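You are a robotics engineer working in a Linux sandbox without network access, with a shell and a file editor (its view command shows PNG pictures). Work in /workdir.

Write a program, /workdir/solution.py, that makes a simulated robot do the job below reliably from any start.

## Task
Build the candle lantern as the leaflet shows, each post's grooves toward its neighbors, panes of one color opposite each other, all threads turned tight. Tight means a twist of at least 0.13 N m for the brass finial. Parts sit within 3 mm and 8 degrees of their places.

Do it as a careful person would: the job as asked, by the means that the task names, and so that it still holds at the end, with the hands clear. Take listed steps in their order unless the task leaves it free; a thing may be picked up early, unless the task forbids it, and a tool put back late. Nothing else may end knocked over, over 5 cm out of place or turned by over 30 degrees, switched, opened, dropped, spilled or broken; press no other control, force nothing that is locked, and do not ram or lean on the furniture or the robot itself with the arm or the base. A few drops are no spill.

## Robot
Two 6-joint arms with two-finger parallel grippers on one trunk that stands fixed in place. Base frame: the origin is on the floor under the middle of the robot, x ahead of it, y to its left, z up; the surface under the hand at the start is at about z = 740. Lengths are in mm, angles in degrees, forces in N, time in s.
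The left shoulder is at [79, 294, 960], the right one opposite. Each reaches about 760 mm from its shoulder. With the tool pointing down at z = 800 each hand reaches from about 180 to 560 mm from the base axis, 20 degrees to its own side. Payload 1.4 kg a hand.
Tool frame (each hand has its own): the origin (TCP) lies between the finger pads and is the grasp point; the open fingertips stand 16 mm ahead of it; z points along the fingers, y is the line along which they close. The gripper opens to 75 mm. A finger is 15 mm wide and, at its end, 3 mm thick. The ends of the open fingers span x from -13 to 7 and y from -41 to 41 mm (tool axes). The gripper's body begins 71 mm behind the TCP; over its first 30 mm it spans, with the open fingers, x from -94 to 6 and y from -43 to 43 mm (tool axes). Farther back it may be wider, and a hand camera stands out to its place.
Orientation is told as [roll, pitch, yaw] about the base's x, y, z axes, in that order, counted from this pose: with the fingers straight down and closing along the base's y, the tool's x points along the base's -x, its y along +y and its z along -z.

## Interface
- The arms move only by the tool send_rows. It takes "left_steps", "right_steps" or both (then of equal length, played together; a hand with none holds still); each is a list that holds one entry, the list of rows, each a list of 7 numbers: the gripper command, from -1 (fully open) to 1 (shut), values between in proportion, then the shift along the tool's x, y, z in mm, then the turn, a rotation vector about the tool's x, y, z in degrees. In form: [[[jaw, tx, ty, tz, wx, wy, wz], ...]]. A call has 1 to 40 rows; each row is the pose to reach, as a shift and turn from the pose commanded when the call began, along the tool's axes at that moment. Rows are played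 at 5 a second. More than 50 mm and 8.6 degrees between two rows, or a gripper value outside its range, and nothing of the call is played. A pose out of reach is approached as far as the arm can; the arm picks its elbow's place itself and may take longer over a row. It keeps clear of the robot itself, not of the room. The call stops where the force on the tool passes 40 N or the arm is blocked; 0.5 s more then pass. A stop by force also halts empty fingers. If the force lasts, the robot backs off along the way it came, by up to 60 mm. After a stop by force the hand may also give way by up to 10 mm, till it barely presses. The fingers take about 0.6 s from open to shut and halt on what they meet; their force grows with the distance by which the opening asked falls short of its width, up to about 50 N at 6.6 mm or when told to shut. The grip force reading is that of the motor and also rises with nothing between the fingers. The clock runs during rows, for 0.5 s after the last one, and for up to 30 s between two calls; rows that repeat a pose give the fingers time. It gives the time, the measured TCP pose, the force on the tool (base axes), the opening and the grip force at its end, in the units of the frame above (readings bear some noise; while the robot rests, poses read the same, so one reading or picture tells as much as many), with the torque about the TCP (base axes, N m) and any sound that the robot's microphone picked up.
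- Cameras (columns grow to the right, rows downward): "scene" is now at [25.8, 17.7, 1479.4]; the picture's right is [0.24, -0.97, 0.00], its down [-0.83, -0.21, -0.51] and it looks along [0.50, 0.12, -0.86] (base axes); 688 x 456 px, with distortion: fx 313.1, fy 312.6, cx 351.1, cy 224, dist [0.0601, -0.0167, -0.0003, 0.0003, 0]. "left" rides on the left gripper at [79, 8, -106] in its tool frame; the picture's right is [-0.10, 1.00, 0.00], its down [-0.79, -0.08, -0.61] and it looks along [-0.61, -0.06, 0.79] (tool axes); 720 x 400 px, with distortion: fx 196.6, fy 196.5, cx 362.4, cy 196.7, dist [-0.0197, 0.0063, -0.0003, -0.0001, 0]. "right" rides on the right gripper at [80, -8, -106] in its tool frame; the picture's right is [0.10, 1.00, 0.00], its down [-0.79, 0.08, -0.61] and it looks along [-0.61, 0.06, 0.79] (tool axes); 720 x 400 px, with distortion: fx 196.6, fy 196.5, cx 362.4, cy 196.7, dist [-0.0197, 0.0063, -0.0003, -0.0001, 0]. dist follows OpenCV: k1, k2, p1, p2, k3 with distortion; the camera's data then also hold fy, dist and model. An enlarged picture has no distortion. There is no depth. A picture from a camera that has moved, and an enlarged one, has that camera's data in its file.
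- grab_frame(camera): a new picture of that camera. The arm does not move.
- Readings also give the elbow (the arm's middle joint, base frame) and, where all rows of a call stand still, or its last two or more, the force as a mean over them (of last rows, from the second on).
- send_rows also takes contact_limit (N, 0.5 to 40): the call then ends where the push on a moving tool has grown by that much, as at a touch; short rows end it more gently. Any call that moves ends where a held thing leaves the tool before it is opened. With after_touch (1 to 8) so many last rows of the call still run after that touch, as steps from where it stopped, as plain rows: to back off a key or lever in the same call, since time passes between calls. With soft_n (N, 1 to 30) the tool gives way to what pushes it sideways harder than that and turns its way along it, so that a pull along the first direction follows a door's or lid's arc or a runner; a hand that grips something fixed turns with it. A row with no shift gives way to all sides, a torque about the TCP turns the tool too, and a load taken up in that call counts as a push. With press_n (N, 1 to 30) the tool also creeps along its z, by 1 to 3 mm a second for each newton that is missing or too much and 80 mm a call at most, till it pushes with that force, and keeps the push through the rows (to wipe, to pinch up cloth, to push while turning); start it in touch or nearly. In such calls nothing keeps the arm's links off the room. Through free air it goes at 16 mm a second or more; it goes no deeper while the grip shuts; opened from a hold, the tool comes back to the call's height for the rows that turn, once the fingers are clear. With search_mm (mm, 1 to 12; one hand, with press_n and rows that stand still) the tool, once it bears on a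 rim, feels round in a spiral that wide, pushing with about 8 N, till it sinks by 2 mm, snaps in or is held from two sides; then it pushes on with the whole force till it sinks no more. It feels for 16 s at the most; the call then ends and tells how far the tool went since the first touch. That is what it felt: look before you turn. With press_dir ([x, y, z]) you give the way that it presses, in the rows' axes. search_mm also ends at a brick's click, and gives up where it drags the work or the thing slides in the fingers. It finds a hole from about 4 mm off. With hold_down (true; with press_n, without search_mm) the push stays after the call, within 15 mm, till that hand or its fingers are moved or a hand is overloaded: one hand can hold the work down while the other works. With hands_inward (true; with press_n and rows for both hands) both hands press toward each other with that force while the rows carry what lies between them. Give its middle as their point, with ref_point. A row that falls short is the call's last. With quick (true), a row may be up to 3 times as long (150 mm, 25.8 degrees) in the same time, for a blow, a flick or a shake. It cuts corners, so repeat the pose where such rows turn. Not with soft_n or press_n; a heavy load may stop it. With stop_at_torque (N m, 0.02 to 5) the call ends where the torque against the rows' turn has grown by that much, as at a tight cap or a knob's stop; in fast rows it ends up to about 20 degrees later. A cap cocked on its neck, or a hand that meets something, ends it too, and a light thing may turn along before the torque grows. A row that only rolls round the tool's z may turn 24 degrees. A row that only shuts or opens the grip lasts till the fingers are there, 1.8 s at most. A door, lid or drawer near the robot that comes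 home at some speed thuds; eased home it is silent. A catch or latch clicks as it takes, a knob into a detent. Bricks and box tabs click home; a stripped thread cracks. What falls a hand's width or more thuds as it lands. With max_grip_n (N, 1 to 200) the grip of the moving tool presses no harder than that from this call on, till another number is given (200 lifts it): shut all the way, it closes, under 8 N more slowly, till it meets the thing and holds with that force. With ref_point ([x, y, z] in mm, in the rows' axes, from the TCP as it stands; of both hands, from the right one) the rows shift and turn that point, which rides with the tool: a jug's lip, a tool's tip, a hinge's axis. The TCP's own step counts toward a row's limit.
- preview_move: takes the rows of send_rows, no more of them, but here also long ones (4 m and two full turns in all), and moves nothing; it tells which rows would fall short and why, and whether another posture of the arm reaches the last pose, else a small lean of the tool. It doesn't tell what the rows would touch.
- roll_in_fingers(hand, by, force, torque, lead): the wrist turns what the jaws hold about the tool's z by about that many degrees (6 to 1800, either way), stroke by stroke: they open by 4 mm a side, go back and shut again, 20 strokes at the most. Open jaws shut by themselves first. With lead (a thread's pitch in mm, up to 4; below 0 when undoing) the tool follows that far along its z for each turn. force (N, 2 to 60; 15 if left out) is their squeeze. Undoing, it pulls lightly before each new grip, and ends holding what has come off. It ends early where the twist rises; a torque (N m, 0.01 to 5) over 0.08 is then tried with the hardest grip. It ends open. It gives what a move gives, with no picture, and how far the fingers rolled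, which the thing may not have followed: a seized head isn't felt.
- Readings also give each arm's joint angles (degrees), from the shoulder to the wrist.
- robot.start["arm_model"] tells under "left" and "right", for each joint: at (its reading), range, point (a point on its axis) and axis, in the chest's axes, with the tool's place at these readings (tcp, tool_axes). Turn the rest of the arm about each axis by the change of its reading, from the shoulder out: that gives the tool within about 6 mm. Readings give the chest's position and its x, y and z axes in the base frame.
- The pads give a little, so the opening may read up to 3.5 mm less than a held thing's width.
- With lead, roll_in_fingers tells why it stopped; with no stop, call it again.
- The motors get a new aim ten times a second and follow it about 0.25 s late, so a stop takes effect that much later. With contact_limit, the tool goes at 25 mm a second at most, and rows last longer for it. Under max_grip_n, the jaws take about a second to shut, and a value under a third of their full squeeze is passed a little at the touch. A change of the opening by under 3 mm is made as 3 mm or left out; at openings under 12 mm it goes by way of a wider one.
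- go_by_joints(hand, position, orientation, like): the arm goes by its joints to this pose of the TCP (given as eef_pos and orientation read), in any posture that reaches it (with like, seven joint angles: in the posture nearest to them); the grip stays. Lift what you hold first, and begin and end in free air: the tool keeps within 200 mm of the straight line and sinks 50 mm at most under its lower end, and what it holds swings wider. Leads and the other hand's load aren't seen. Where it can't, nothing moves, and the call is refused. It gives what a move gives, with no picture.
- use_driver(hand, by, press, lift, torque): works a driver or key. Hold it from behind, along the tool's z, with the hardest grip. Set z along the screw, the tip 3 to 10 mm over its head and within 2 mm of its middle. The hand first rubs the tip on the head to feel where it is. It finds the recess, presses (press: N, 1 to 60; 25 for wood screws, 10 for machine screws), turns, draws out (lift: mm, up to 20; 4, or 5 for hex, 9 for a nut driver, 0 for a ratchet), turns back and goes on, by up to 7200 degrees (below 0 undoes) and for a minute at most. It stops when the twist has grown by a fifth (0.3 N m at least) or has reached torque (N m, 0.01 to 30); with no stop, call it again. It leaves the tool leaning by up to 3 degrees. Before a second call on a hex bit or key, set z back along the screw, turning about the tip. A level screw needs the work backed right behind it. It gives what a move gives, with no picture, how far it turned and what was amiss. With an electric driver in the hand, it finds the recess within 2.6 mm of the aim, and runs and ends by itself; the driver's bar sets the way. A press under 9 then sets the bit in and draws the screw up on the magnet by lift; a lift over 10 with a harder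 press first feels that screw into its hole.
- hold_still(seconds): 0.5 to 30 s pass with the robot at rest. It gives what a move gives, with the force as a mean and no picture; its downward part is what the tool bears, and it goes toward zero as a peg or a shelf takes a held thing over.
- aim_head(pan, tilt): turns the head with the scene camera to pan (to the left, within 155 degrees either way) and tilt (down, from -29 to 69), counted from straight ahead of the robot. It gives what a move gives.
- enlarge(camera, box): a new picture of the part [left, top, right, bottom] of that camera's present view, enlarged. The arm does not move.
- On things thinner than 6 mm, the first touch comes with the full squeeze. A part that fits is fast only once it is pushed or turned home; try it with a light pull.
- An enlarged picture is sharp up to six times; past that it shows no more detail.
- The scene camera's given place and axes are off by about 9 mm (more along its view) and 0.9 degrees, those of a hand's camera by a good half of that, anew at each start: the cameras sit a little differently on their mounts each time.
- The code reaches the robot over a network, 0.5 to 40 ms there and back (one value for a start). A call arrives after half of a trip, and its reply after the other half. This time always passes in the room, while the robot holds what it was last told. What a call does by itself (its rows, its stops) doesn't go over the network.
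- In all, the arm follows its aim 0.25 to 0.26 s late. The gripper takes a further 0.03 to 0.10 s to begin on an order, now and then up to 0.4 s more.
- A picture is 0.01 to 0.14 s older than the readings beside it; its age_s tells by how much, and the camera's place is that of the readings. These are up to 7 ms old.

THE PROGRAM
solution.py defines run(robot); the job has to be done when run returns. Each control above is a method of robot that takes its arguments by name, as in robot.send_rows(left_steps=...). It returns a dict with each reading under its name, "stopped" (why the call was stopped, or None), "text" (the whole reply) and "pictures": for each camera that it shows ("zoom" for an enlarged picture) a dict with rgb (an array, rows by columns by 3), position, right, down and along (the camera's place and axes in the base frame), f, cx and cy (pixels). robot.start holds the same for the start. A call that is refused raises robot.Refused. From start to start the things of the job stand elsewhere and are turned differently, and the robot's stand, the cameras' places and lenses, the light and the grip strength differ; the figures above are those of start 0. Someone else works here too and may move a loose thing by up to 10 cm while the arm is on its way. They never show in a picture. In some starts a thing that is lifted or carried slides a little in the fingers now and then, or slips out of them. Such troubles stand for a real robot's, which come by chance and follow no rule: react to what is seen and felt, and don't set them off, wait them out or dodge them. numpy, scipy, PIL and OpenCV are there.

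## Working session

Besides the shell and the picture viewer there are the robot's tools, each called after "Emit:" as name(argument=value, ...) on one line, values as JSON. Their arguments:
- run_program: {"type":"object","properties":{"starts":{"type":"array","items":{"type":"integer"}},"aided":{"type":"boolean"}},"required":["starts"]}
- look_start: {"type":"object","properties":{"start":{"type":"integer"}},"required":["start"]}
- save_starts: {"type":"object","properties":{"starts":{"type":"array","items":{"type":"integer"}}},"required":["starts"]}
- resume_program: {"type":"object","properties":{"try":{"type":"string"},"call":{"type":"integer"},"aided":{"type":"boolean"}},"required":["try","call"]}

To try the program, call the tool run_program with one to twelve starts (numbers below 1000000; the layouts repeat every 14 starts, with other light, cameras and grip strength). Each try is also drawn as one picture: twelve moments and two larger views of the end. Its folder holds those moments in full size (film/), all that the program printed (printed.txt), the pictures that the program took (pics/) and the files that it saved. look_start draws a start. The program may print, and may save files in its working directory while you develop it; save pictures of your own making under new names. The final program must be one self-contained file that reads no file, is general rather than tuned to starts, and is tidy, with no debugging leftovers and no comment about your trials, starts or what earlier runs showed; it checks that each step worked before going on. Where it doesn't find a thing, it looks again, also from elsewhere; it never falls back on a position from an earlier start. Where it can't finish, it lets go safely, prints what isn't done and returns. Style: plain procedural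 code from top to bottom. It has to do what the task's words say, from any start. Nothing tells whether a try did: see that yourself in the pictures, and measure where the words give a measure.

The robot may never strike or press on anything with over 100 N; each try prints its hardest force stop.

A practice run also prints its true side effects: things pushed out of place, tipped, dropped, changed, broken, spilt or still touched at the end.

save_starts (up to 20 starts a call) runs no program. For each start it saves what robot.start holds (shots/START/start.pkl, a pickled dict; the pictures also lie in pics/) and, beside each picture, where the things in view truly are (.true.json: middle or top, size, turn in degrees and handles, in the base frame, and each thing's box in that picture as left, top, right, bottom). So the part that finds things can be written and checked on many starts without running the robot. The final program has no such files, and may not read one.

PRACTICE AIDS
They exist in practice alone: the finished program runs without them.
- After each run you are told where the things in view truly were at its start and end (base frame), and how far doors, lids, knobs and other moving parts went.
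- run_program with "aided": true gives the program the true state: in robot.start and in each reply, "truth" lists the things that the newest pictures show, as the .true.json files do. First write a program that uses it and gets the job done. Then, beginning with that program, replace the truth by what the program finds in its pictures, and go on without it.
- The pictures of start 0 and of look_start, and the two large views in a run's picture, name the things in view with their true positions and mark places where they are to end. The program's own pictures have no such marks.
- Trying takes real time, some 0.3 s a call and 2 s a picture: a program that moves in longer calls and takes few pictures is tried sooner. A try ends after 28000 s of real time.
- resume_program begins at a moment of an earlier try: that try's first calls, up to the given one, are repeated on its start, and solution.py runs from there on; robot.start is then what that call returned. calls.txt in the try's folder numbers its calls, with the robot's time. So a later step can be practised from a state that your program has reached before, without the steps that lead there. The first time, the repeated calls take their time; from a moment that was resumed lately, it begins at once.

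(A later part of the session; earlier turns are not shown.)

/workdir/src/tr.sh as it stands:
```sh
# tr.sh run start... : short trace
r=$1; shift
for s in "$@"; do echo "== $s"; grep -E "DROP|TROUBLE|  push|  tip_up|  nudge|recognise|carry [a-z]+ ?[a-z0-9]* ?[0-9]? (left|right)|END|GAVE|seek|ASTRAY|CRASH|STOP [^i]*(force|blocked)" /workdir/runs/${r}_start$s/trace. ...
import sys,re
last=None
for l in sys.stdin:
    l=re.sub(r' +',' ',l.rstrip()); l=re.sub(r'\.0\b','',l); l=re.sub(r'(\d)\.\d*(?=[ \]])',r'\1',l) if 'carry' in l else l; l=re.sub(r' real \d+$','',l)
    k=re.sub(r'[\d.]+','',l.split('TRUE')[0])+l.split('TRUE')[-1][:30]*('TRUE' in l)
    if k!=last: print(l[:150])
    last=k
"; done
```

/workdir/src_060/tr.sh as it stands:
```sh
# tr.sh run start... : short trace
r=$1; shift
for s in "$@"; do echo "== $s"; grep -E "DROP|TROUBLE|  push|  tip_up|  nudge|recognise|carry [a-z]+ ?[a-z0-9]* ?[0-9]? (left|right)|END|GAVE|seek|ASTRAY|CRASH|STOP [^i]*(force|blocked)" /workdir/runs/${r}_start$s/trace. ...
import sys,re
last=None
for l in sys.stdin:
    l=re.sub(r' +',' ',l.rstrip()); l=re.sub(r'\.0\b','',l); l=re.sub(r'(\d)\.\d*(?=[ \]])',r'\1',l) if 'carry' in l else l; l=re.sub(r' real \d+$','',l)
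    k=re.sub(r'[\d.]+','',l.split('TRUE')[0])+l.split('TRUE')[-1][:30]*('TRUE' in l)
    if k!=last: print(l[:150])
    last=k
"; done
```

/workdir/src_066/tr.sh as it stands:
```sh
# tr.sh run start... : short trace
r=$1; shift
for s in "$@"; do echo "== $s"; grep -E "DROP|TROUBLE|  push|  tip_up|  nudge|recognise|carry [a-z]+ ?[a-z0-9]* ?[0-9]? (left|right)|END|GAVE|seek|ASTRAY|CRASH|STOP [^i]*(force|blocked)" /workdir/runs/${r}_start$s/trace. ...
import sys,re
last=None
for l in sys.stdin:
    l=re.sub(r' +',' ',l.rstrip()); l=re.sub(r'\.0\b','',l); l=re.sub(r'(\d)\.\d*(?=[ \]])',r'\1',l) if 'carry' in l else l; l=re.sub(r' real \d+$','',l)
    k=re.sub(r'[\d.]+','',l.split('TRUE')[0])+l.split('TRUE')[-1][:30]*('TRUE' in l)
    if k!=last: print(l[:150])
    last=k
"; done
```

Emit:
run_program(starts=[167,168,169,170,172,173,174,175,176,177])

```text
start 167: the program ran to its end; ended at 2993 s after 1846 calls; force stops 0; side effects: lantern pane on the floor; picture: runs/068_start167/film.png
truly, at the start (base frame, mm): lantern base middle [511.0, -9.0, 820.0], turned 14.0 degrees; grooved post middle [538.0, -160.0, 814.0], turned -87.0 degrees; grooved post middle [541.0, -210.0, 814.0], turned -87.0 degrees; grooved post middle [543.0, -260.0, 814.0], turned -87.0 degrees; grooved post middle [545.0, -310.0, 814.0], turned -87.0 degrees; candle cup middle [328.0, 93.0, 749.0], turned 105.0 degrees; pillar candle middle [633.0, 135.0, 774.0], turned -76.0 degrees; pink pane middle [352.0, 291.0, 808.0], turned -95.0 degrees; teal pane middle [442.0, 283.0, 808.0], turned -95.0 degrees; pink pane middle [402.0, 287.0, 808.0], turned -95.0 degrees; teal pane middle [492.0, 279.0, 808.0], turned -95.0 degrees; top frame middle [379.0,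 -190.0, 745.0], turned -95.0 degrees; brass finial middle [359.0, -35.0, 752.0], turned -170.0 degrees; brass finial middle [441.0, -414.0, 752.0], turned -19.0 degrees; brass finial middle [496.0, -437.0, 752.0], turned 78.0 degrees; brass finial middle [337.0, -335.0, 752.0], turned 4.0 degrees
truly, at the end (base frame, mm): lantern base middle [333.0, 5.0, 820.0], turned -1.0 degrees; grooved post middle [384.0, 54.0, 818.0], turned 180.0 degrees; grooved post middle [382.0, -45.0, 818.0], turned 88.0 degrees; grooved post middle [283.0, -44.0, 818.0], turned -1.0 degrees; grooved post middle [285.0, 56.0, 818.0], turned -91.0 degrees; candle cup middle [333.0, 5.0, 765.0], turned -66.0 degrees; pillar candle middle [333.0, 6.0, 794.0], turned -41.0 degrees; pink pane middle [284.0, 6.0, 820.0], turned 89.0 degrees; teal pane middle [442.0, 283.0, 808.0], turned -95.0 degrees; pink pane middle [189.0, 113.0, 2.0], turned -167.0 degrees; teal pane middle [492.0, 280.0, 808.0], turned -95.0 degrees; top frame middle [379.0, -190.0, 745.0], turned -95.0 degrees; brass finial middle [441.0, 141.0, 752.0], turned -141.0 degrees; brass finial middle [441.0, -414.0, 752.0], turned -19.0 degrees; brass finial middle [496.0, -437.0, 752.0], turned 78.0 degrees; brass finial middle [337.0, -335.0, 752.0], turned 4.0 degrees
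Trying again: the cup slipped out of the fingers
Trying again: the cup slipped out of the fingers
Trying again: the candle slipped out of the fingers
Trying again: the post 0 slipped out of the fingers
Trying again: the post 2 slipped out of the fingers
Trying again: the left arm was stopped: the held thing left the tool
Trying again: the pane 1 slipped out of the fingers
Trying again: the pane 1 is not in sight
Trying again: the pane 1 is not in sight
Trying again: the pane 1 is not in sight
CRASH KeyError('lost')

start 168: the program ran to its end; ended at 1921 s after 1408 calls; force stops 0; side effects: none; picture: runs/068_start168/film.png
truly, at the start (base frame, mm): lantern base middle [500.0, 213.0, 820.0], turned -87.0 degrees; grooved post middle [552.0, 37.0, 814.0], turned -85.0 degrees; grooved post middle [556.0, -13.0, 814.0], turned -85.0 degrees; grooved post middle [561.0, -62.0, 814.0], turned -85.0 degrees; grooved post middle [565.0, -112.0, 814.0], turned -85.0 degrees; candle cup middle [603.0, 373.0, 749.0], turned -162.0 degrees; pillar candle middle [349.0, 234.0, 774.0], turned 71.0 degrees; pink pane middle [370.0, 373.0, 808.0], turned -53.0 degrees; teal pane middle [442.0, 427.0, 808.0], turned -53.0 degrees; pink pane middle [410.0, 403.0, 808.0], turned -53.0 degrees; teal pane middle [482.0, 456.0, 808.0], turned -53.0 degrees; top frame middle [356.0, -18.0, 745.0], turned -120.0 degrees; brass finial middle [415.0, -203.0, 752.0], turned -11.0 degrees; brass finial middle [615.0, 93.0, 752.0], turned 78.0 degrees; brass finial middle [497.0, -207.0, 752.0], turned 117.0 degrees; brass finial middle [669.0, -161.0, 752.0], turned -103.0 degrees
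truly, at the end (base frame, mm): lantern base middle [338.0, -5.0, 820.0], turned -91.0 degrees; grooved post middle [289.0, 46.0, 818.0], turned -91.0 degrees; grooved post middle [389.0, 45.0, 818.0], turned 179.0 degrees; grooved post middle [288.0, -54.0, 818.0], turned 1.0 degrees; grooved post middle [388.0, -55.0, 818.0], turned 89.0 degrees; pillar candle middle [339.0, -4.0, 794.0], turned 56.0 degrees; pink pane middle [288.0, -4.0, 820.0], turned -91.0 degrees; teal pane middle [339.0, 45.0, 820.0], turned 179.0 degrees; pink pane middle [388.0, -5.0, 820.0], turned -91.0 degrees; teal pane middle [338.0, -54.0, 820.0], turned -1.0 degrees; top frame middle [339.0, -5.0, 885.0], turned -91.0 degrees; brass finial middle [289.0, 46.0, 907.0], turned 35.0 degrees; brass finial middle [389.0, 45.0, 907.0], turned 64.0 degrees; brass finial middle [288.0, -54.0, 907.0], turned 108.0 degrees; brass finial middle [388.0, -55.0, 907.0], turned 126.0 degrees
Trying again: the frame slipped out of the fingers
Trying again: the post 0 slipped out of the fingers
Trying again: the pane 2 slipped out of the fingers
Trying again: the pane 2 slipped out of the fingers
Trying again: something is in the way of the fingers at the frame
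Trying again: the finial 3 slipped out of the fingers
Trying again: the finial 1 slipped out of the fingers
Trying again: the finial 1 slipped out of the fingers

start 169: the program ran to its end; ended at 1883 s after 1298 calls; force stops 0; side effects: none; picture: runs/068_start169/film.png
truly, at the start (base frame, mm): lantern base middle [401.0, 233.0, 820.0], turned -101.0 degrees; grooved post middle [513.0, 48.0, 814.0], turned -91.0 degrees; grooved post middle [513.0, -2.0, 814.0], turned -91.0 degrees; grooved post middle [512.0, -52.0, 814.0], turned -91.0 degrees; grooved post middle [512.0, -102.0, 814.0], turned -91.0 degrees; candle cup middle [355.0, 416.0, 749.0], turned 167.0 degrees; pillar candle middle [551.0, 306.0, 774.0], turned -147.0 degrees; pink pane middle [436.0, 419.0, 808.0], turned -77.0 degrees; teal pane middle [524.0, 440.0, 808.0], turned -77.0 degrees; pink pane middle [485.0, 430.0, 808.0], turned -77.0 degrees; teal pane middle [572.0, 451.0, 808.0], turned -77.0 degrees; top frame middle [297.0, 17.0, 745.0], turned 29.0 degrees; brass finial middle [580.0, -179.0, 752.0], turned -103.0 degrees; brass finial middle [219.0, 195.0, 752.0], turned -147.0 degrees; brass finial middle [548.0, 149.0, 752.0], turned 161.0 degrees; brass finial middle [365.0, -193.0, 752.0], turned -101.0 degrees
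truly, at the end (base frame, mm): lantern base middle [306.0, 4.0, 820.0], turned -179.0 degrees; grooved post middle [355.0, 55.0, 818.0], turned -179.0 degrees; grooved post middle [357.0, -45.0, 818.0], turned 89.0 degrees; grooved post middle [255.0, 53.0, 818.0], turned -89.0 degrees; grooved post middle [257.0, -47.0, 818.0], turned 1.0 degrees; candle cup middle [306.0, 4.0, 765.0], turned 93.0 degrees; pillar candle middle [307.0, 4.0, 794.0], turned -163.0 degrees; pink pane middle [356.0, 5.0, 820.0], turned -88.0 degrees; teal pane middle [305.0, 54.0, 820.0], turned -179.0 degrees; pink pane middle [255.0, 3.0, 820.0], turned 91.0 degrees; top frame middle [307.0, 4.0, 885.0], turned -179.0 degrees; brass finial middle [357.0, -45.0, 907.0], turned -83.0 degrees; brass finial middle [355.0, 55.0, 907.0], turned 69.0 degrees; brass finial middle [257.0, -47.0, 907.0], turned 90.0 degrees; brass finial middle [255.0, 53.0, 907.0], turned -3.0 degrees
Trying again: the candle slipped out of the fingers
Trying again: the post 0 slipped out of the fingers
Trying again: the pane 0 slipped out of the fingers
Trying again: the left arm was stopped: the held thing left the tool
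Trying again: the finial 2 slipped out of the fingers
Trying again: the finial 2 slipped out of the fingers
Trying again: the finial 2 slipped out of the fingers

start 170: the program ran to its end; ended at 2625 s after 1886 calls; force stops 0; side effects: none; picture: runs/068_start170/film.png
truly, at the start (base frame, mm): lantern base middle [549.0, 161.0, 820.0], turned 162.0 degrees; grooved post middle [492.0, -31.0, 814.0], turned -76.0 degrees; grooved post middle [504.0, -80.0, 814.0], turned -76.0 degrees; grooved post middle [516.0, -128.0, 814.0], turned -76.0 degrees; grooved post middle [529.0, -177.0, 814.0], turned -76.0 degrees; candle cup middle [402.0, 99.0, 749.0], turned -118.0 degrees; pillar candle middle [617.0, -24.0, 774.0], turned -141.0 degrees; pink pane middle [279.0, 323.0, 808.0], turned -86.0 degrees; teal pane middle [369.0, 330.0, 808.0], turned -86.0 degrees; pink pane middle [329.0, 327.0, 808.0], turned -86.0 degrees; teal pane middle [419.0, 333.0, 808.0], turned -86.0 degrees; top frame middle [378.0, -382.0, 745.0], turned -92.0 degrees; brass finial middle [528.0, -282.0, 752.0], turned 38.0 degrees; brass finial middle [356.0, -205.0, 752.0], turned -63.0 degrees; brass finial middle [368.0, 7.0, 752.0], turned -160.0 degrees; brass finial middle [670.0, -237.0, 752.0], turned -174.0 degrees
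truly, at the end (base frame, mm): lantern base middle [312.0, -46.0, 820.0], turned -179.0 degrees; grooved post middle [260.0, 3.0, 818.0], turned -88.0 degrees; grooved post middle [263.0, -97.0, 818.0], turned 1.0 degrees; grooved post middle [361.0, 6.0, 818.0], turned 180.0 degrees; grooved post middle [363.0, -94.0, 818.0], turned 91.0 degrees; candle cup middle [312.0, -46.0, 765.0], turned -40.0 degrees; pillar candle middle [313.0, -47.0, 794.0], turned -160.0 degrees; pink pane middle [361.0, -45.0, 820.0], turned 91.0 degrees; teal pane middle [312.0, -96.0, 820.0], turned -178.0 degrees; pink pane middle [262.0, -46.0, 820.0], turned -89.0 degrees; teal pane middle [310.0, 5.0, 820.0], turned -178.0 degrees; top frame middle [313.0, -45.0, 885.0], turned 1.0 degrees; brass finial middle [363.0, -95.0, 907.0], turned 39.0 degrees; brass finial middle [261.0, 3.0, 907.0], turned -33.0 degrees; brass finial middle [263.0, -97.0, 907.0], turned 65.0 degrees; brass finial middle [361.0, 5.0, 907.0], turned -146.0 degrees
Trying again: the cup slipped out of the fingers
Trying again: the pane 1 slipped out of the fingers
Trying again: the pane 1 did not stand up
Trying again: the pane 1 did not stand up
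Trying again: the pane 1 did not stand up
Trying again: the pane 1 did not stand up
Trying again: the pane 1 did not stand up
Trying again: the pane 1 slipped out of the fingers
Trying again: the pane 3 slipped out of the fingers
Trying again: the finial 0 slipped out of the fingers

start 172: the program ran to its end; ended at 1520 s after 1142 calls; force stops 0; side effects: none; picture: runs/068_start172/film.png
truly, at the start (base frame, mm): lantern base middle [572.0, 217.0, 820.0], turned -98.0 degrees; grooved post middle [498.0, 55.0, 814.0], turned -99.0 degrees; grooved post middle [490.0, 6.0, 814.0], turned -99.0 degrees; grooved post middle [482.0, -44.0, 814.0], turned -99.0 degrees; grooved post middle [475.0, -93.0, 814.0], turned -99.0 degrees; candle cup middle [394.0, 228.0, 749.0], turned 153.0 degrees; pillar candle middle [395.0, 353.0, 774.0], turned -137.0 degrees; pink pane middle [468.0, 434.0, 808.0], turned -91.0 degrees; teal pane middle [558.0, 432.0, 808.0], turned -91.0 degrees; pink pane middle [518.0, 433.0, 808.0], turned -91.0 degrees; teal pane middle [608.0, 431.0, 808.0], turned -91.0 degrees; top frame middle [337.0, -47.0, 745.0], turned -100.0 degrees; brass finial middle [486.0, -163.0, 752.0], turned 43.0 degrees; brass finial middle [386.0, -275.0, 752.0], turned -130.0 degrees; brass finial middle [592.0, 104.0, 752.0], turned 13.0 degrees; brass finial middle [446.0, 127.0, 752.0], turned 101.0 degrees
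truly, at the end (base frame, mm): lantern base middle [314.0, -15.0, 820.0], turned -97.0 degrees; grooved post middle [369.0, 29.0, 818.0], turned 172.0 degrees; grooved post middle [357.0, -71.0, 818.0], turned 83.0 degrees; grooved post middle [270.0, 41.0, 818.0], turned -98.0 degrees; grooved post middle [258.0, -59.0, 818.0], turned -8.0 degrees; candle cup middle [313.0, -14.0, 765.0], turned 161.0 degrees; pillar candle middle [313.0, -16.0, 794.0], turned 160.0 degrees; pink pane middle [320.0, 35.0, 820.0], turned 173.0 degrees; teal pane middle [363.0, -22.0, 820.0], turned 83.0 degrees; pink pane middle [307.0, -65.0, 820.0], turned 173.0 degrees; teal pane middle [264.0, -10.0, 820.0], turned 84.0 degrees; top frame middle [315.0, -15.0, 885.0], turned -97.0 degrees; brass finial middle [370.0, 29.0, 907.0], turned 122.0 degrees; brass finial middle [358.0, -71.0, 907.0], turned -49.0 degrees; brass finial middle [270.0, 41.0, 907.0], turned -60.0 degrees; brass finial middle [258.0, -59.0, 907.0], turned 6.0 degrees
Trying again: the frame slipped out of the fingers
Trying again: the candle is not where it was
Trying again: the pane 0 slipped out of the fingers
Trying again: the finial 1 slipped out of the fingers

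start 173: the program ran to its end; ended at 2208 s after 1617 calls; force stops 0; side effects: none; picture: runs/068_start173/film.png
truly, at the start (base frame, mm): lantern base middle [539.0, 126.0, 820.0], turned -104.0 degrees; grooved post middle [578.0, -19.0, 814.0], turned -120.0 degrees; grooved post middle [553.0, -62.0, 814.0], turned -120.0 degrees; grooved post middle [527.0, -105.0, 814.0], turned -120.0 degrees; grooved post middle [502.0, -149.0, 814.0], turned -120.0 degrees; candle cup middle [452.0, 261.0, 749.0], turned 74.0 degrees; pillar candle middle [291.0, 350.0, 774.0], turned 137.0 degrees; pink pane middle [409.0, 468.0, 808.0], turned -115.0 degrees; teal pane middle [490.0, 431.0, 808.0], turned -115.0 degrees; pink pane middle [454.0, 447.0, 808.0], turned -115.0 degrees; teal pane middle [536.0, 410.0, 808.0], turned -115.0 degrees; top frame middle [364.0, -27.0, 745.0], turned 3.0 degrees; brass finial middle [400.0, 184.0, 752.0], turned 15.0 degrees; brass finial middle [309.0, 89.0, 752.0], turned 23.0 degrees; brass finial middle [349.0, -143.0, 752.0], turned 25.0 degrees; brass finial middle [475.0, -306.0, 752.0], turned 155.0 degrees
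truly, at the end (base frame, mm): lantern base middle [313.0, -24.0, 820.0], turned -89.0 degrees; grooved post middle [363.0, -73.0, 818.0], turned -178.0 degrees; grooved post middle [362.0, 27.0, 818.0], turned -179.0 degrees; grooved post middle [262.0, 25.0, 818.0], turned -87.0 degrees; grooved post middle [264.0, -75.0, 818.0], turned 1.0 degrees; candle cup middle [313.0, -24.0, 765.0], turned 45.0 degrees; pillar candle middle [314.0, -24.0, 794.0], turned 33.0 degrees; pink pane middle [263.0, -25.0, 820.0], turned 91.0 degrees; teal pane middle [312.0, 26.0, 820.0], turned -179.0 degrees; pink pane middle [362.0, -23.0, 820.0], turned 91.0 degrees; teal pane middle [313.0, -74.0, 820.0], turned -179.0 degrees; top frame middle [313.0, -25.0, 885.0], turned 1.0 degrees; brass finial middle [264.0, -75.0, 907.0], turned 126.0 degrees; brass finial middle [262.0, 25.0, 907.0], turned 58.0 degrees; brass finial middle [362.0, 26.0, 907.0], turned 38.0 degrees; brass finial middle [364.0, -74.0, 907.0], turned 97.0 degrees
Trying again: the left arm was stopped: the held thing left the tool
Trying again: the base is not where it was
Trying again: the post 0 slipped out of the fingers
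Trying again: the post 0 slipped out of the fingers
Trying again: the pane 1 is not where it was
Trying again: the pane 1 is not where it was
Trying again: the pane 1 is not where it was
Trying again: the pane 1 is not where it was
Trying again: the pane 1 is not where it was
Trying again: the pane 1 is not where it was
Trying again: the pane 1 is not where it was
Trying again: the pane 1 is not where it was
Trying again: the pane 1 is not where it was
Trying again: the frame slipped out of the fingers
Trying again: the finial 1 slipped out of the fingers
Trying again: the finial 1 slipped out of the fingers
Trying again: the finial 0 slipped out of the fingers

start 174: the program ran to its end; ended at 2083 s after 1449 calls; force stops 0; side effects: none; picture: runs/068_start174/film.png
truly, at the start (base frame, mm): lantern base middle [385.0, 246.0, 820.0], turned -3.0 degrees; grooved post middle [545.0, -7.0, 814.0], turned -93.0 degrees; grooved post middle [542.0, -57.0, 814.0], turned -93.0 degrees; grooved post middle [540.0, -107.0, 814.0], turned -93.0 degrees; grooved post middle [537.0, -157.0, 814.0], turned -93.0 degrees; candle cup middle [540.0, 168.0, 749.0], turned 8.0 degrees; pillar candle middle [520.0, 303.0, 774.0], turned 137.0 degrees; pink pane middle [356.0, 421.0, 808.0], turned -58.0 degrees; teal pane middle [432.0, 469.0, 808.0], turned -58.0 degrees; pink pane middle [398.0, 448.0, 808.0], turned -58.0 degrees; teal pane middle [474.0, 496.0, 808.0], turned -58.0 degrees; top frame middle [380.0, 42.0, 745.0], turned -119.0 degrees; brass finial middle [471.0, -175.0, 752.0], turned -176.0 degrees; brass finial middle [393.0, -123.0, 752.0], turned -155.0 degrees; brass finial middle [640.0, -149.0, 752.0], turned -150.0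 degrees; brass finial middle [537.0, -299.0, 752.0], turned 43.0 degrees
truly, at the end (base frame, mm): lantern base middle [316.0, 5.0, 820.0], turned -89.0 degrees; grooved post middle [366.0, 56.0, 818.0], turned -90.0 degrees; grooved post middle [367.0, -44.0, 818.0], turned 91.0 degrees; grooved post middle [267.0, -45.0, 818.0], turned 1.0 degrees; grooved post middle [265.0, 54.0, 818.0], turned -89.0 degrees; pillar candle middle [316.0, 5.0, 794.0], turned -159.0 degrees; pink pane middle [366.0, 6.0, 820.0], turned -89.0 degrees; teal pane middle [316.0, 55.0, 820.0], turned 1.0 degrees; pink pane middle [266.0, 4.0, 820.0], turned -89.0 degrees; teal pane middle [317.0, -44.0, 820.0], turned 1.0 degrees; top frame middle [316.0, 6.0, 885.0], turned -179.0 degrees; brass finial middle [267.0, -46.0, 907.0], turned -7.0 degrees; brass finial middle [366.0, 56.0, 907.0], turned -67.0 degrees; brass finial middle [266.0, 54.0, 907.0], turned -159.0 degrees; brass finial middle [367.0, -44.0, 907.0], turned -18.0 degrees
Trying again: the candle slipped out of the fingers
Trying again: the post 0 slipped out of the fingers
Trying again: the post 1 slipped out of the fingers
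Trying again: the pane 0 slipped out of the fingers
Trying again: the left arm was stopped: the held thing left the tool
Trying again: the pane 2 slipped out of the fingers
Trying again: the finial 2 slipped out of the fingers
Trying again: something is in the way of the fingers at the finial 2
Trying again: something is in the way of the fingers at the finial 2
Trying again: something is in the way of the fingers at the finial 2

start 175: the program ran to its end; ended at 2068 s after 1493 calls; force stops 0; side effects: none; picture: runs/068_start175/film.png
truly, at the start (base frame, mm): lantern base middle [537.0, 142.0, 820.0], turned 167.0 degrees; grooved post middle [541.0, -65.0, 814.0], turned -90.0 degrees; grooved post middle [541.0, -115.0, 814.0], turned -90.0 degrees; grooved post middle [541.0, -165.0, 814.0], turned -90.0 degrees; grooved post middle [541.0, -215.0, 814.0], turned -90.0 degrees; candle cup middle [392.0, 95.0, 749.0], turned -142.0 degrees; pillar candle middle [353.0, 245.0, 774.0], turned -18.0 degrees; pink pane middle [376.0, 385.0, 808.0], turned -104.0 degrees; teal pane middle [463.0, 364.0, 808.0], turned -104.0 degrees; pink pane middle [424.0, 373.0, 808.0], turned -104.0 degrees; teal pane middle [512.0, 352.0, 808.0], turned -104.0 degrees; top frame middle [367.0, -109.0, 745.0], turned -29.0 degrees; brass finial middle [591.0, -9.0, 752.0], turned 81.0 degrees; brass finial middle [481.0, -351.0, 752.0], turned 77.0 degrees; brass finial middle [458.0, -239.0, 752.0], turned 77.0 degrees; pane holder middle [444.0, 368.0, 754.0], turned -104.0 degrees
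truly, at the end (base frame, mm): lantern base middle [320.0, -50.0, 820.0], turned 179.0 degrees; grooved post middle [269.0, -100.0, 818.0], turned -1.0 degrees; grooved post middle [370.0, 0.0, 818.0], turned 179.0 degrees; grooved post middle [270.0, 0.0, 818.0], turned -91.0 degrees; grooved post middle [369.0, -100.0, 818.0], turned 89.0 degrees; candle cup middle [321.0, -50.0, 765.0], turned -129.0 degrees; pillar candle middle [320.0, -49.0, 794.0], turned -34.0 degrees; pink pane middle [270.0, -50.0, 820.0], turned 89.0 degrees; teal pane middle [321.0, 0.0, 820.0], turned 180.0 degrees; pink pane middle [370.0, -50.0, 820.0], turned 90.0 degrees; teal pane middle [319.0, -100.0, 820.0], turned 180.0 degrees; top frame middle [320.0, -49.0, 885.0], turned 90.0 degrees; brass finial middle [369.0, -100.0, 907.0], turned 77.0 degrees; brass finial middle [269.0, -99.0, 907.0], turned -53.0 degrees; brass finial middle [370.0, 0.0, 907.0], turned -80.0 degrees; brass finial middle [270.0, 1.0, 907.0], turned 134.0 degrees
Trying again: the frame slipped out of the fingers
Trying again: the post 1 slipped out of the fingers
Trying again: the post 3 slipped out of the fingers
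Trying again: the post 3 slipped out of the fingers
Trying again: the pane 3 slipped out of the fingers
Trying again: the finial 0 slipped out of the fingers

start 176: the program ran to its end; ended at 1745 s after 1294 calls; force stops 0; side effects: none; picture: runs/068_start176/film.png
truly, at the start (base frame, mm): lantern base middle [452.0, -3.0, 820.0], turned 28.0 degrees; grooved post middle [484.0, -216.0, 814.0], turned -135.0 degrees; grooved post middle [449.0, -251.0, 814.0], turned -135.0 degrees; grooved post middle [414.0, -286.0, 814.0], turned -135.0 degrees; grooved post middle [378.0, -322.0, 814.0], turned -135.0 degrees; candle cup middle [527.0, 169.0, 749.0], turned -65.0 degrees; pillar candle middle [589.0, 97.0, 774.0], turned -176.0 degrees; pink pane middle [676.0, 180.0, 808.0], turned -137.0 degrees; teal pane middle [737.0, 114.0, 808.0], turned -137.0 degrees; pink pane middle [710.0, 143.0, 808.0], turned -137.0 degrees; teal pane middle [771.0, 77.0, 808.0], turned -137.0 degrees; top frame middle [630.0, -103.0, 745.0], turned -137.0 degrees; brass finial middle [549.0, -263.0, 752.0], turned -54.0 degrees; brass finial middle [309.0, -297.0, 752.0], turned 71.0 degrees; brass finial middle [354.0, -241.0, 752.0], turned -80.0 degrees; brass finial middle [367.0, -88.0, 752.0], turned 34.0 degrees
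truly, at the end (base frame, mm): lantern base middle [395.0, -10.0, 820.0], turned -1.0 degrees; grooved post middle [345.0, 40.0, 818.0], turned -92.0 degrees; grooved post middle [445.0, 39.0, 818.0], turned 177.0 degrees; grooved post middle [444.0, -61.0, 818.0], turned 89.0 degrees; grooved post middle [344.0, -60.0, 818.0], turned 1.0 degrees; candle cup middle [395.0, -10.0, 765.0], turned 20.0 degrees; pillar candle middle [394.0, -11.0, 794.0], turned 124.0 degrees; pink pane middle [394.0, -61.0, 820.0], turned 179.0 degrees; teal pane middle [344.0, -10.0, 820.0], turned 89.0 degrees; pink pane middle [396.0, 39.0, 820.0], turned 179.0 degrees; teal pane middle [445.0, -12.0, 820.0], turned 90.0 degrees; top frame middle [395.0, -10.0, 885.0], turned 179.0 degrees; brass finial middle [344.0, -60.0, 907.0], turned -39.0 degrees; brass finial middle [345.0, 40.0, 907.0], turned 173.0 degrees; brass finial middle [444.0, -61.0, 907.0], turned -70.0 degrees; brass finial middle [445.0, 39.0, 907.0], turned 40.0 degrees
Trying again: the cup slipped out of the fingers
Trying again: the cup is not where it was
Trying again: the pane 2 slipped out of the fingers
Trying again: the finial 2 slipped out of the fingers
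Trying again: the finial 1 slipped out of the fingers
Trying again: the finial 3 slipped out of the fingers

start 177: the program ran to its end; ended at 1724 s after 1265 calls; force stops 0; side effects: none; picture: runs/068_start177/film.png
truly, at the start (base frame, mm): lantern base middle [524.0, 218.0, 820.0], turned -74.0 degrees; grooved post middle [657.0, 64.0, 814.0], turned -88.0 degrees; grooved post middle [659.0, 14.0, 814.0], turned -88.0 degrees; grooved post middle [660.0, -36.0, 814.0], turned -88.0 degrees; grooved post middle [662.0, -86.0, 814.0], turned -88.0 degrees; candle cup middle [369.0, 228.0, 749.0], turned 46.0 degrees; pillar candle middle [653.0, 266.0, 774.0], turned -115.0 degrees; pink pane middle [444.0, 424.0, 808.0], turned -91.0 degrees; teal pane middle [534.0, 422.0, 808.0], turned -91.0 degrees; pink pane middle [494.0, 423.0, 808.0], turned -91.0 degrees; teal pane middle [584.0, 422.0, 808.0], turned -91.0 degrees; top frame middle [411.0, -42.0, 745.0], turned 37.0 degrees; brass finial middle [439.0, -261.0, 752.0], turned 37.0 degrees; brass finial middle [458.0, -206.0, 752.0], turned 67.0 degrees; brass finial middle [562.0, -198.0, 752.0], turned -97.0 degrees; brass finial middle [386.0, -202.0, 752.0], turned -137.0 degrees
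truly, at the end (base frame, mm): lantern base middle [362.0, 6.0, 820.0], turned -90.0 degrees; grooved post middle [412.0, 56.0, 818.0], turned 177.0 degrees; grooved post middle [412.0, -44.0, 818.0], turned 89.0 degrees; grooved post middle [312.0, 57.0, 818.0], turned -90.0 degrees; grooved post middle [312.0, -43.0, 818.0], turned -1.0 degrees; candle cup middle [362.0, 6.0, 765.0], turned -59.0 degrees; pillar candle middle [363.0, 7.0, 794.0], turned -137.0 degrees; pink pane middle [361.0, 57.0, 820.0], turned 180.0 degrees; teal pane middle [312.0, 7.0, 820.0], turned 90.0 degrees; pink pane middle [361.0, -43.0, 820.0], turned 180.0 degrees; teal pane middle [412.0, 6.0, 820.0], turned 90.0 degrees; top frame middle [362.0, 7.0, 885.0], turned 179.0 degrees; brass finial middle [312.0, 57.0, 907.0], turned 130.0 degrees; brass finial middle [312.0, -43.0, 907.0], turned 98.0 degrees; brass finial middle [412.0, 56.0, 907.0], turned -93.0 degrees; brass finial middle [412.0, -44.0, 907.0], turned -134.0 degrees
Trying again: the frame slipped out of the fingers
Trying again: the base slipped out of the fingers
Trying again: the candle slipped out of the fingers
Trying again: the post 3 slipped out of the fingers
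Trying again: the left arm was stopped: the held thing left the tool
Trying again: the pane 1 slipped out of the fingers
Trying again: the finial 1 slipped out of the fingers
```

```bash
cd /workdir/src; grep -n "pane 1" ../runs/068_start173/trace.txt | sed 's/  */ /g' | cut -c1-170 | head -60
```

```text
244: 683 889s carry pane 1 left tilt 40 cost 0.9 to [ 0. 50. 20. 0. 0. 180.] real 1024
245: 689 902s look l n2 rack 0.86/1045 pane 1 0.62/241 drift 2.2/0.3 off 1.4 at [ -3.9 -22.3 8. 4.6 -0. -0.5]
251: 708 930s look TROUBLE the pane 1 is not where it was
252: 708 930s carry TROUBLE the pane 1 is not where it was
253: 708 930s regroup pane 1 
254: 721 948s carry pane 1 left tilt 40 cost 0.5 to [ 0. 50. 20. 0. 0. 180.] real 1092
256: 729 967s look TROUBLE the pane 1 is not where it was
257: 729 967s carry TROUBLE the pane 1 is not where it was
258: 729 967s regroup pane 1 
259: 742 986s carry pane 1 left tilt 40 cost 0.5 to [ 0. 50. 20. 0. 0. 180.] real 1137
261: 750 1003s look TROUBLE the pane 1 is not where it was
262: 750 1003s carry TROUBLE the pane 1 is not where it was
263: 750 1003s regroup pane 1 
264: 763 1021s carry pane 1 left tilt 40 cost 0.4 to [ 0. -67.5 8. 0. 0. 0. ] real 1182
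266: 771 1038s look TROUBLE the pane 1 is not where it was
267: 771 1038s carry TROUBLE the pane 1 is not where it was
268: 771 1038s regroup pane 1 
269: 784 1055s carry pane 1 left tilt 40 cost 0.4 to [ 0. -67.5 8. 0. 0. 0. ] real 1223
271: 792 1071s look TROUBLE the pane 1 is not where it was
272: 792 1071s carry TROUBLE the pane 1 is not where it was
273: 792 1071s regroup pane 1 
274: 806 1089s carry pane 1 left tilt 40 cost 0.4 to [ 0. -67.5 8. 0. 0. 0. ] real 1270
276: 814 1105s look TROUBLE the pane 1 is not where it was
277: 814 1105s carry TROUBLE the pane 1 is not where it was
278: 814 1105s regroup pane 1 
279: 828 1124s carry pane 1 left tilt 40 cost 0.4 to [ 0. -67.5 8. 0. 0. 0. ] real 1312
281: 836 1141s look TROUBLE the pane 1 is not where it was
282: 836 1141s carry TROUBLE the pane 1 is not where it was
283: 836 1141s regroup pane 1 
284: 849 1158s carry pane 1 left tilt 40 cost 0.4 to [ 0. -67.5 8. 0. 0. 0. ] real 1355
286: 857 1174s look TROUBLE the pane 1 is not where it was
287: 857 1174s carry TROUBLE the pane 1 is not where it was
288: 857 1174s regroup pane 1 
289: 871 1192s carry pane 1 left tilt 40 cost 0.4 to [ 0. -67.5 8. 0. 0. 0. ] real 1401
291: 879 1209s look l n3 pane 1 0.53/329 rack 0.86/1252 drift 1.6/0.5 off 0.6 slide [ -1.1 1.7 -0.8 -0.4 -150.3 -2.4] miss [-17.6 4.3 137.3 2.1 9.7 -0.8]
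293: 885 1217s look l n3 pane 1 0.51/319 rack 0.84/1542 drift 2.1/0.4 off 0.7 slide [ 4.7 1. 13.1 -1.5 -154.5 -3.7] miss [-9.5 -1.4 20.5 0.2 4.1 0.7]
295: 891 1221s look TROUBLE the pane 1 is not where it was
296: 891 1221s carry TROUBLE the pane 1 is not where it was
297: 891 1221s regroup pane 1 
298: 905 1241s carry pane 1 left tilt 26 cost 2.3 to [ 0. -67.5 8. 0. 0. 0. ] real 1467
300: 913 1257s look l n3 pane 1 0.53/324 rack 0.88/1401 drift 2.6/0.2 off 0.2 slide [ -6.3 -0. -5.7 -0.6 -155.1 -1.4] miss [ -3.5 3.3 141.7 0.5 0.1 0.3]
302: 919 1266s look l n3 pane 1 0.52/307 rack 0.86/1587 drift 1.7/0.3 off 0.2 slide [ 4. -0.3 17.1 -0.4 -150.7 -1.8] miss [ 4.5 -0.6 16.2 0. -4.2 0.1]
304: 925 1271s look l n3 pane 1 0.53/339 rack 0.85/1646 drift 1.4/0.2 off 0.9 slide [ 0.7 -0.4 1.8 -0.3 -150.9 -1. ] miss [ 2.8 -0.7 20.8 -0.4 -0.6 -0. ]
306: 931 1274s look l n3 pane 1 0.50/335 rack 0.85/1666 drift 2.6/0.4 off 0.4 slide [ 0.7 0.4 2.1 -0.6 -150.8 -1.9] miss [ 0.6 2.1 21.8 0.6 -0.1 0. ]
308: 937 1278s look l n3 pane 1 0.54/349 rack 0.85/1626 drift 2.1/0.4 off 0.3 slide [ 0.9 -0.4 2.1 -0.4 -150.3 -1.6] miss [ 0.1 -1. 23.6 -0.5 -0.3 0.1]
311: 943 1282s look l n3 pane 1 0.55/322 rack 0.85/1630 drift 2.4/0.4 off 0.6 slide [ -2.2 -0. -2.6 -0.3 -149.4 -1.2] miss [ 1.9 -0.2 16.5 -0.2 -0.7 -0.1]
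314: 951 1290s look l n3 rack 0.85/1531 pane 1 0.68/306 drift 2.8/0.3 off 0.6 at [ 6. -67.3 6.3 -4.5 0.2 -0.1]
315: 951 1290s carry pane 1 left tilt 40 cost 0.9 to [ 0. 50. 20. 0. 0. 180.] real 1542
316: 957 1301s look l n2 rack 0.83/1027 pane 1 0.84/268 drift 2.9/0.1 off 0.8 at [ 6.3 -67.4 6.3 -4.6 0.2 -0.1]
321: 975 1327s look l n3 pane 1 0.84/403 base 0.89/333 drift 2.4/0.1 off 0.5 slide [ -0.9 0.6 -1.1 -0.5 -139.9 -0. ] miss [ 2.9 1.1 152. 0.3 -0.6 0.8]
323: 981 1332s look l n3 pane 1 0.83/420 base 0.87/359 drift 1.0/0.2 off 0.9 slide [ -0.4 0. 0.7 -0.1 -139.8 -0. ] miss [ 2.4 1.7 123.3 0.2 -0.8 0.2]
325: 987 1336s look l n3 pane 1 0.83/423 base 0.86/361 drift 1.0/0.2 off 0.1 slide [ -0.2 0. 0. 0. -139.8 -0.1] miss [ 1.1 0.1 124.3 0.1 -0.7 0.1]
327: 993 1339s look l n3 pane 1 0.83/421 base 0.87/363 drift 0.9/0.2 off 0.3 slide [ -0.1 0.1 -0. -0.1 -139.6 -0.1] miss [ 1.7 0. 123.2 0.2 -0.8 0.2]
329: 999 1343s look l n3 pane 1 0.82/423 base 0.87/362 drift 1.3/0.2 off 0.3 slide [ 0.1 -0. -0.1 -0. -139.5 -0. ] miss [ 0.7 0.4 123.2 0.2 -0.1 0.2]
332:1005 1348s look l n3 pane 1 0.87/392 base 0.88/362 drift 1.8/0.2 off 0.5 slide [ 0.1 0. -0.2 0.1 -139.3 -0.1] miss [ 0.5 0.4 109.9 0.3 -0. 0.2]
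335:1013 1360s look l n3 base 0.85/438 pane 1 0.89/200 drift 2.8/0.1 off 1.2 at [ 0.9 49.5 20.3 0.6 0.1 -179.8]
```

```bash
cd /workdir/src; sh tr.sh 068 167 | tail -22; grep -c . ../runs/068_start167/trace.txt
```

```text
 488 719s carry post 2 right tilt 30 cost 0 to [ 50 -50 15 0 0 90]
 537 775s carry post 3 right tilt 45 cost 1 to [-50 -50 15 0 0 0]
 587 837s carry post 0 right tilt 50 cost 1 to [-50 50 15 -0 -0 -90]
 631 895s carry post 1 right tilt 35 cost 4 to [50 50 15 0 0 90]
 680 952s carry post 1 right tilt 20 cost 0 to [ 50 50 15 0 0 180]
 712 991s carry pane 0 left tilt 25 cost 0 to [ -0 -50 20 0 0 180]
 724 1008s DROP pane 0 [343. 294.3 768.3]
 739 1021s carry pane 0 left tilt 25 cost 0 to [ -0 -50 20 0 0 180]
 779 1068s carry pane 1 left tilt 35 cost 0 to [ 0 50 20 0 0 180]
 797 1099s DROP pane 1 [347.3 171.4 823.1]
 824 1129s recognise pane 1 False TRUE []
 848 1158s seek_from_above ['pane 1']
 864 1196s recognise pane 1 False TRUE []
1014 1457s recognise pane 1 False TRUE []
1181 1746s seek_from_above ['pane 1']
1197 1789s recognise pane 1 False TRUE []
1394 2141s seek_from_above ['pane 1']
1410 2180s recognise pane 1 False TRUE []
1614 2560s seek_from_above ['pane 1']
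1627 2590s recognise pane 1 False TRUE []
1846 2993s CRASH Traceback (most recent call last):
1846 2993s END real 3169 cpu 704 MB 605
767
```

```bash
cd /workdir/src; cat t_p.py; sed -n 236,252p ../runs/068_start173/trace.txt | sed 's/  */ /g' | cut -c1-200; grep -n "rack" ../runs/068_start173/trace.txt | head -8 | sed 's/  */ /g' | cut -c1-200; python3 t_p.py 68:173:686 68:173:705
```

```text
# show logged looks: t_p.py run start call [call...]
from fake import *
exec(lib())
def pics_of(e):
    return [as_picture(p['cam'], dict(p, rgb=cv2.imdecode(p['rgb'],1))) for p in e['pics']]
if __name__=='__main__':
    ims=[]
    for a in sys.argv[1:]:
        run,S,c=map(int,a.split(':'))
        d=pickle.load(open(f'/workdir/runs/{run:03d}_start{S}/log.pkl','rb'))
        e=min([e for e in d['log'] if e['f']=='look'],key=lambda e:abs(e['call']+3-c)); restore(e['after'])
        for p in pics_of(e): ims.append(draw(p,[b for b in things() if found(b)]))
    sheet(ims,'p',2)
 665 872s feel_way left 0.0 [ 0.6 -1. -1. ]
 669 873s look l n3 pane 0 0.80/395 base 0.90/294 drift 1.6/0.1 off 0.5 slide [ -0.1 -0.1 0.1 -0.1 -150.1 -0.5] miss [ 0.4 -0.3 123. -0. -0.3 0.1]
 670 874s feel_way left 0.0 [ 0.2 -0.7 -0.4]
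 671 876s feel_way left 0.0 [ 0.9 -0.5 -0.4]
 675 877s look l n3 pane 0 0.82/425 base 0.89/308 drift 1.8/0.1 off 0.2 slide [ 0.1 0.1 -0.1 -0.1 -150.2 -0.5] miss [ 1.6 -0.1 111. 0. -0.4 0.1]
 676 883s feel_way left 0.0 [-0.1 0.1 0.2]
 677 885s feel_way left 0.0 [-1.6 1.6 1.1]
 683 889s look l n3 base 0.86/351 pane 0 0.87/170 drift 1.7/0.3 off 0.4 at [ -0.6 -49.4 20.1 -0. 0.2 -179.8]
 683 889s carry pane 1 left tilt 40 cost 0.9 to [ 0. 50. 20. 0. 0. 180.] real 1024
 689 902s look l n2 rack 0.86/1045 pane 1 0.62/241 drift 2.2/0.3 off 1.4 at [ -3.9 -22.3 8. 4.6 -0. -0.5]
 691 905s feel_way left 0.0 [-0.2 0.3 -0.5]
 692 906s feel_way left 0.0 [-1.2 -0.1 1.1]
 694 909s take width 4.2
 701 922s ASTRAY [ 5.8 8.6 2.8 -1.4 0.4 0.5] [ 36.4 25.6 69.1 65.5 58.4 -44.8] [ 35.9 25.5 70.6 63.5 59.5 -45.4] ["left joints allow a turn about the tool's z of: [70.0, -170.0]"]
 704 929s watch right dist 261 along 0.94
 708 930s look TROUBLE the pane 1 is not where it was
 708 930s carry TROUBLE the pane 1 is not where it was
1: 10 9s find rack [472.3 442.3 740. ] 0.93
228: 639 836s look l n2 rack 0.73/918 pane 0 0.64/307 drift 3.3/0.6 off 1.5 at [ -9.3 -67.9 8. -4.8 -0. -0.3]
245: 689 902s look l n2 rack 0.86/1045 pane 1 0.62/241 drift 2.2/0.3 off 1.4 at [ -3.9 -22.3 8. 4.6 -0. -0.5]
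291: 879 1209s look l n3 pane 1 0.53/329 rack 0.86/1252 drift 1.6/0.5 off 0.6 slide [ -1.1 1.7 -0.8 -0.4 -150.3 -2.4] miss [-17.6 4.3 137.3 2.1 9.7 -0.8]
293: 885 1217s look l n3 pane 1 0.51/319 rack 0.84/1542 drift 2.1/0.4 off 0.7 slide [ 4.7 1. 13.1 -1.5 -154.5 -3.7] miss [-9.5 -1.4 20.5 0.2 4.1 0.7]
300: 913 1257s look l n3 pane 1 0.53/324 rack 0.88/1401 drift 2.6/0.2 off 0.2 slide [ -6.3 -0. -5.7 -0.6 -155.1 -1.4] miss [ -3.5 3.3 141.7 0.5 0.1 0.3]
302: 919 1266s look l n3 pane 1 0.52/307 rack 0.86/1587 drift 1.7/0.3 off 0.2 slide [ 4. -0.3 17.1 -0.4 -150.7 -1.8] miss [ 4.5 -0.6 16.2 0. -4.2 0.1]
304: 925 1271s look l n3 pane 1 0.53/339 rack 0.85/1646 drift 1.4/0.2 off 0.9 slide [ 0.7 -0.4 1.8 -0.3 -150.9 -1. ] miss [ 2.8 -0.7 20.8 -0.4 -0.6 -0. ]
```

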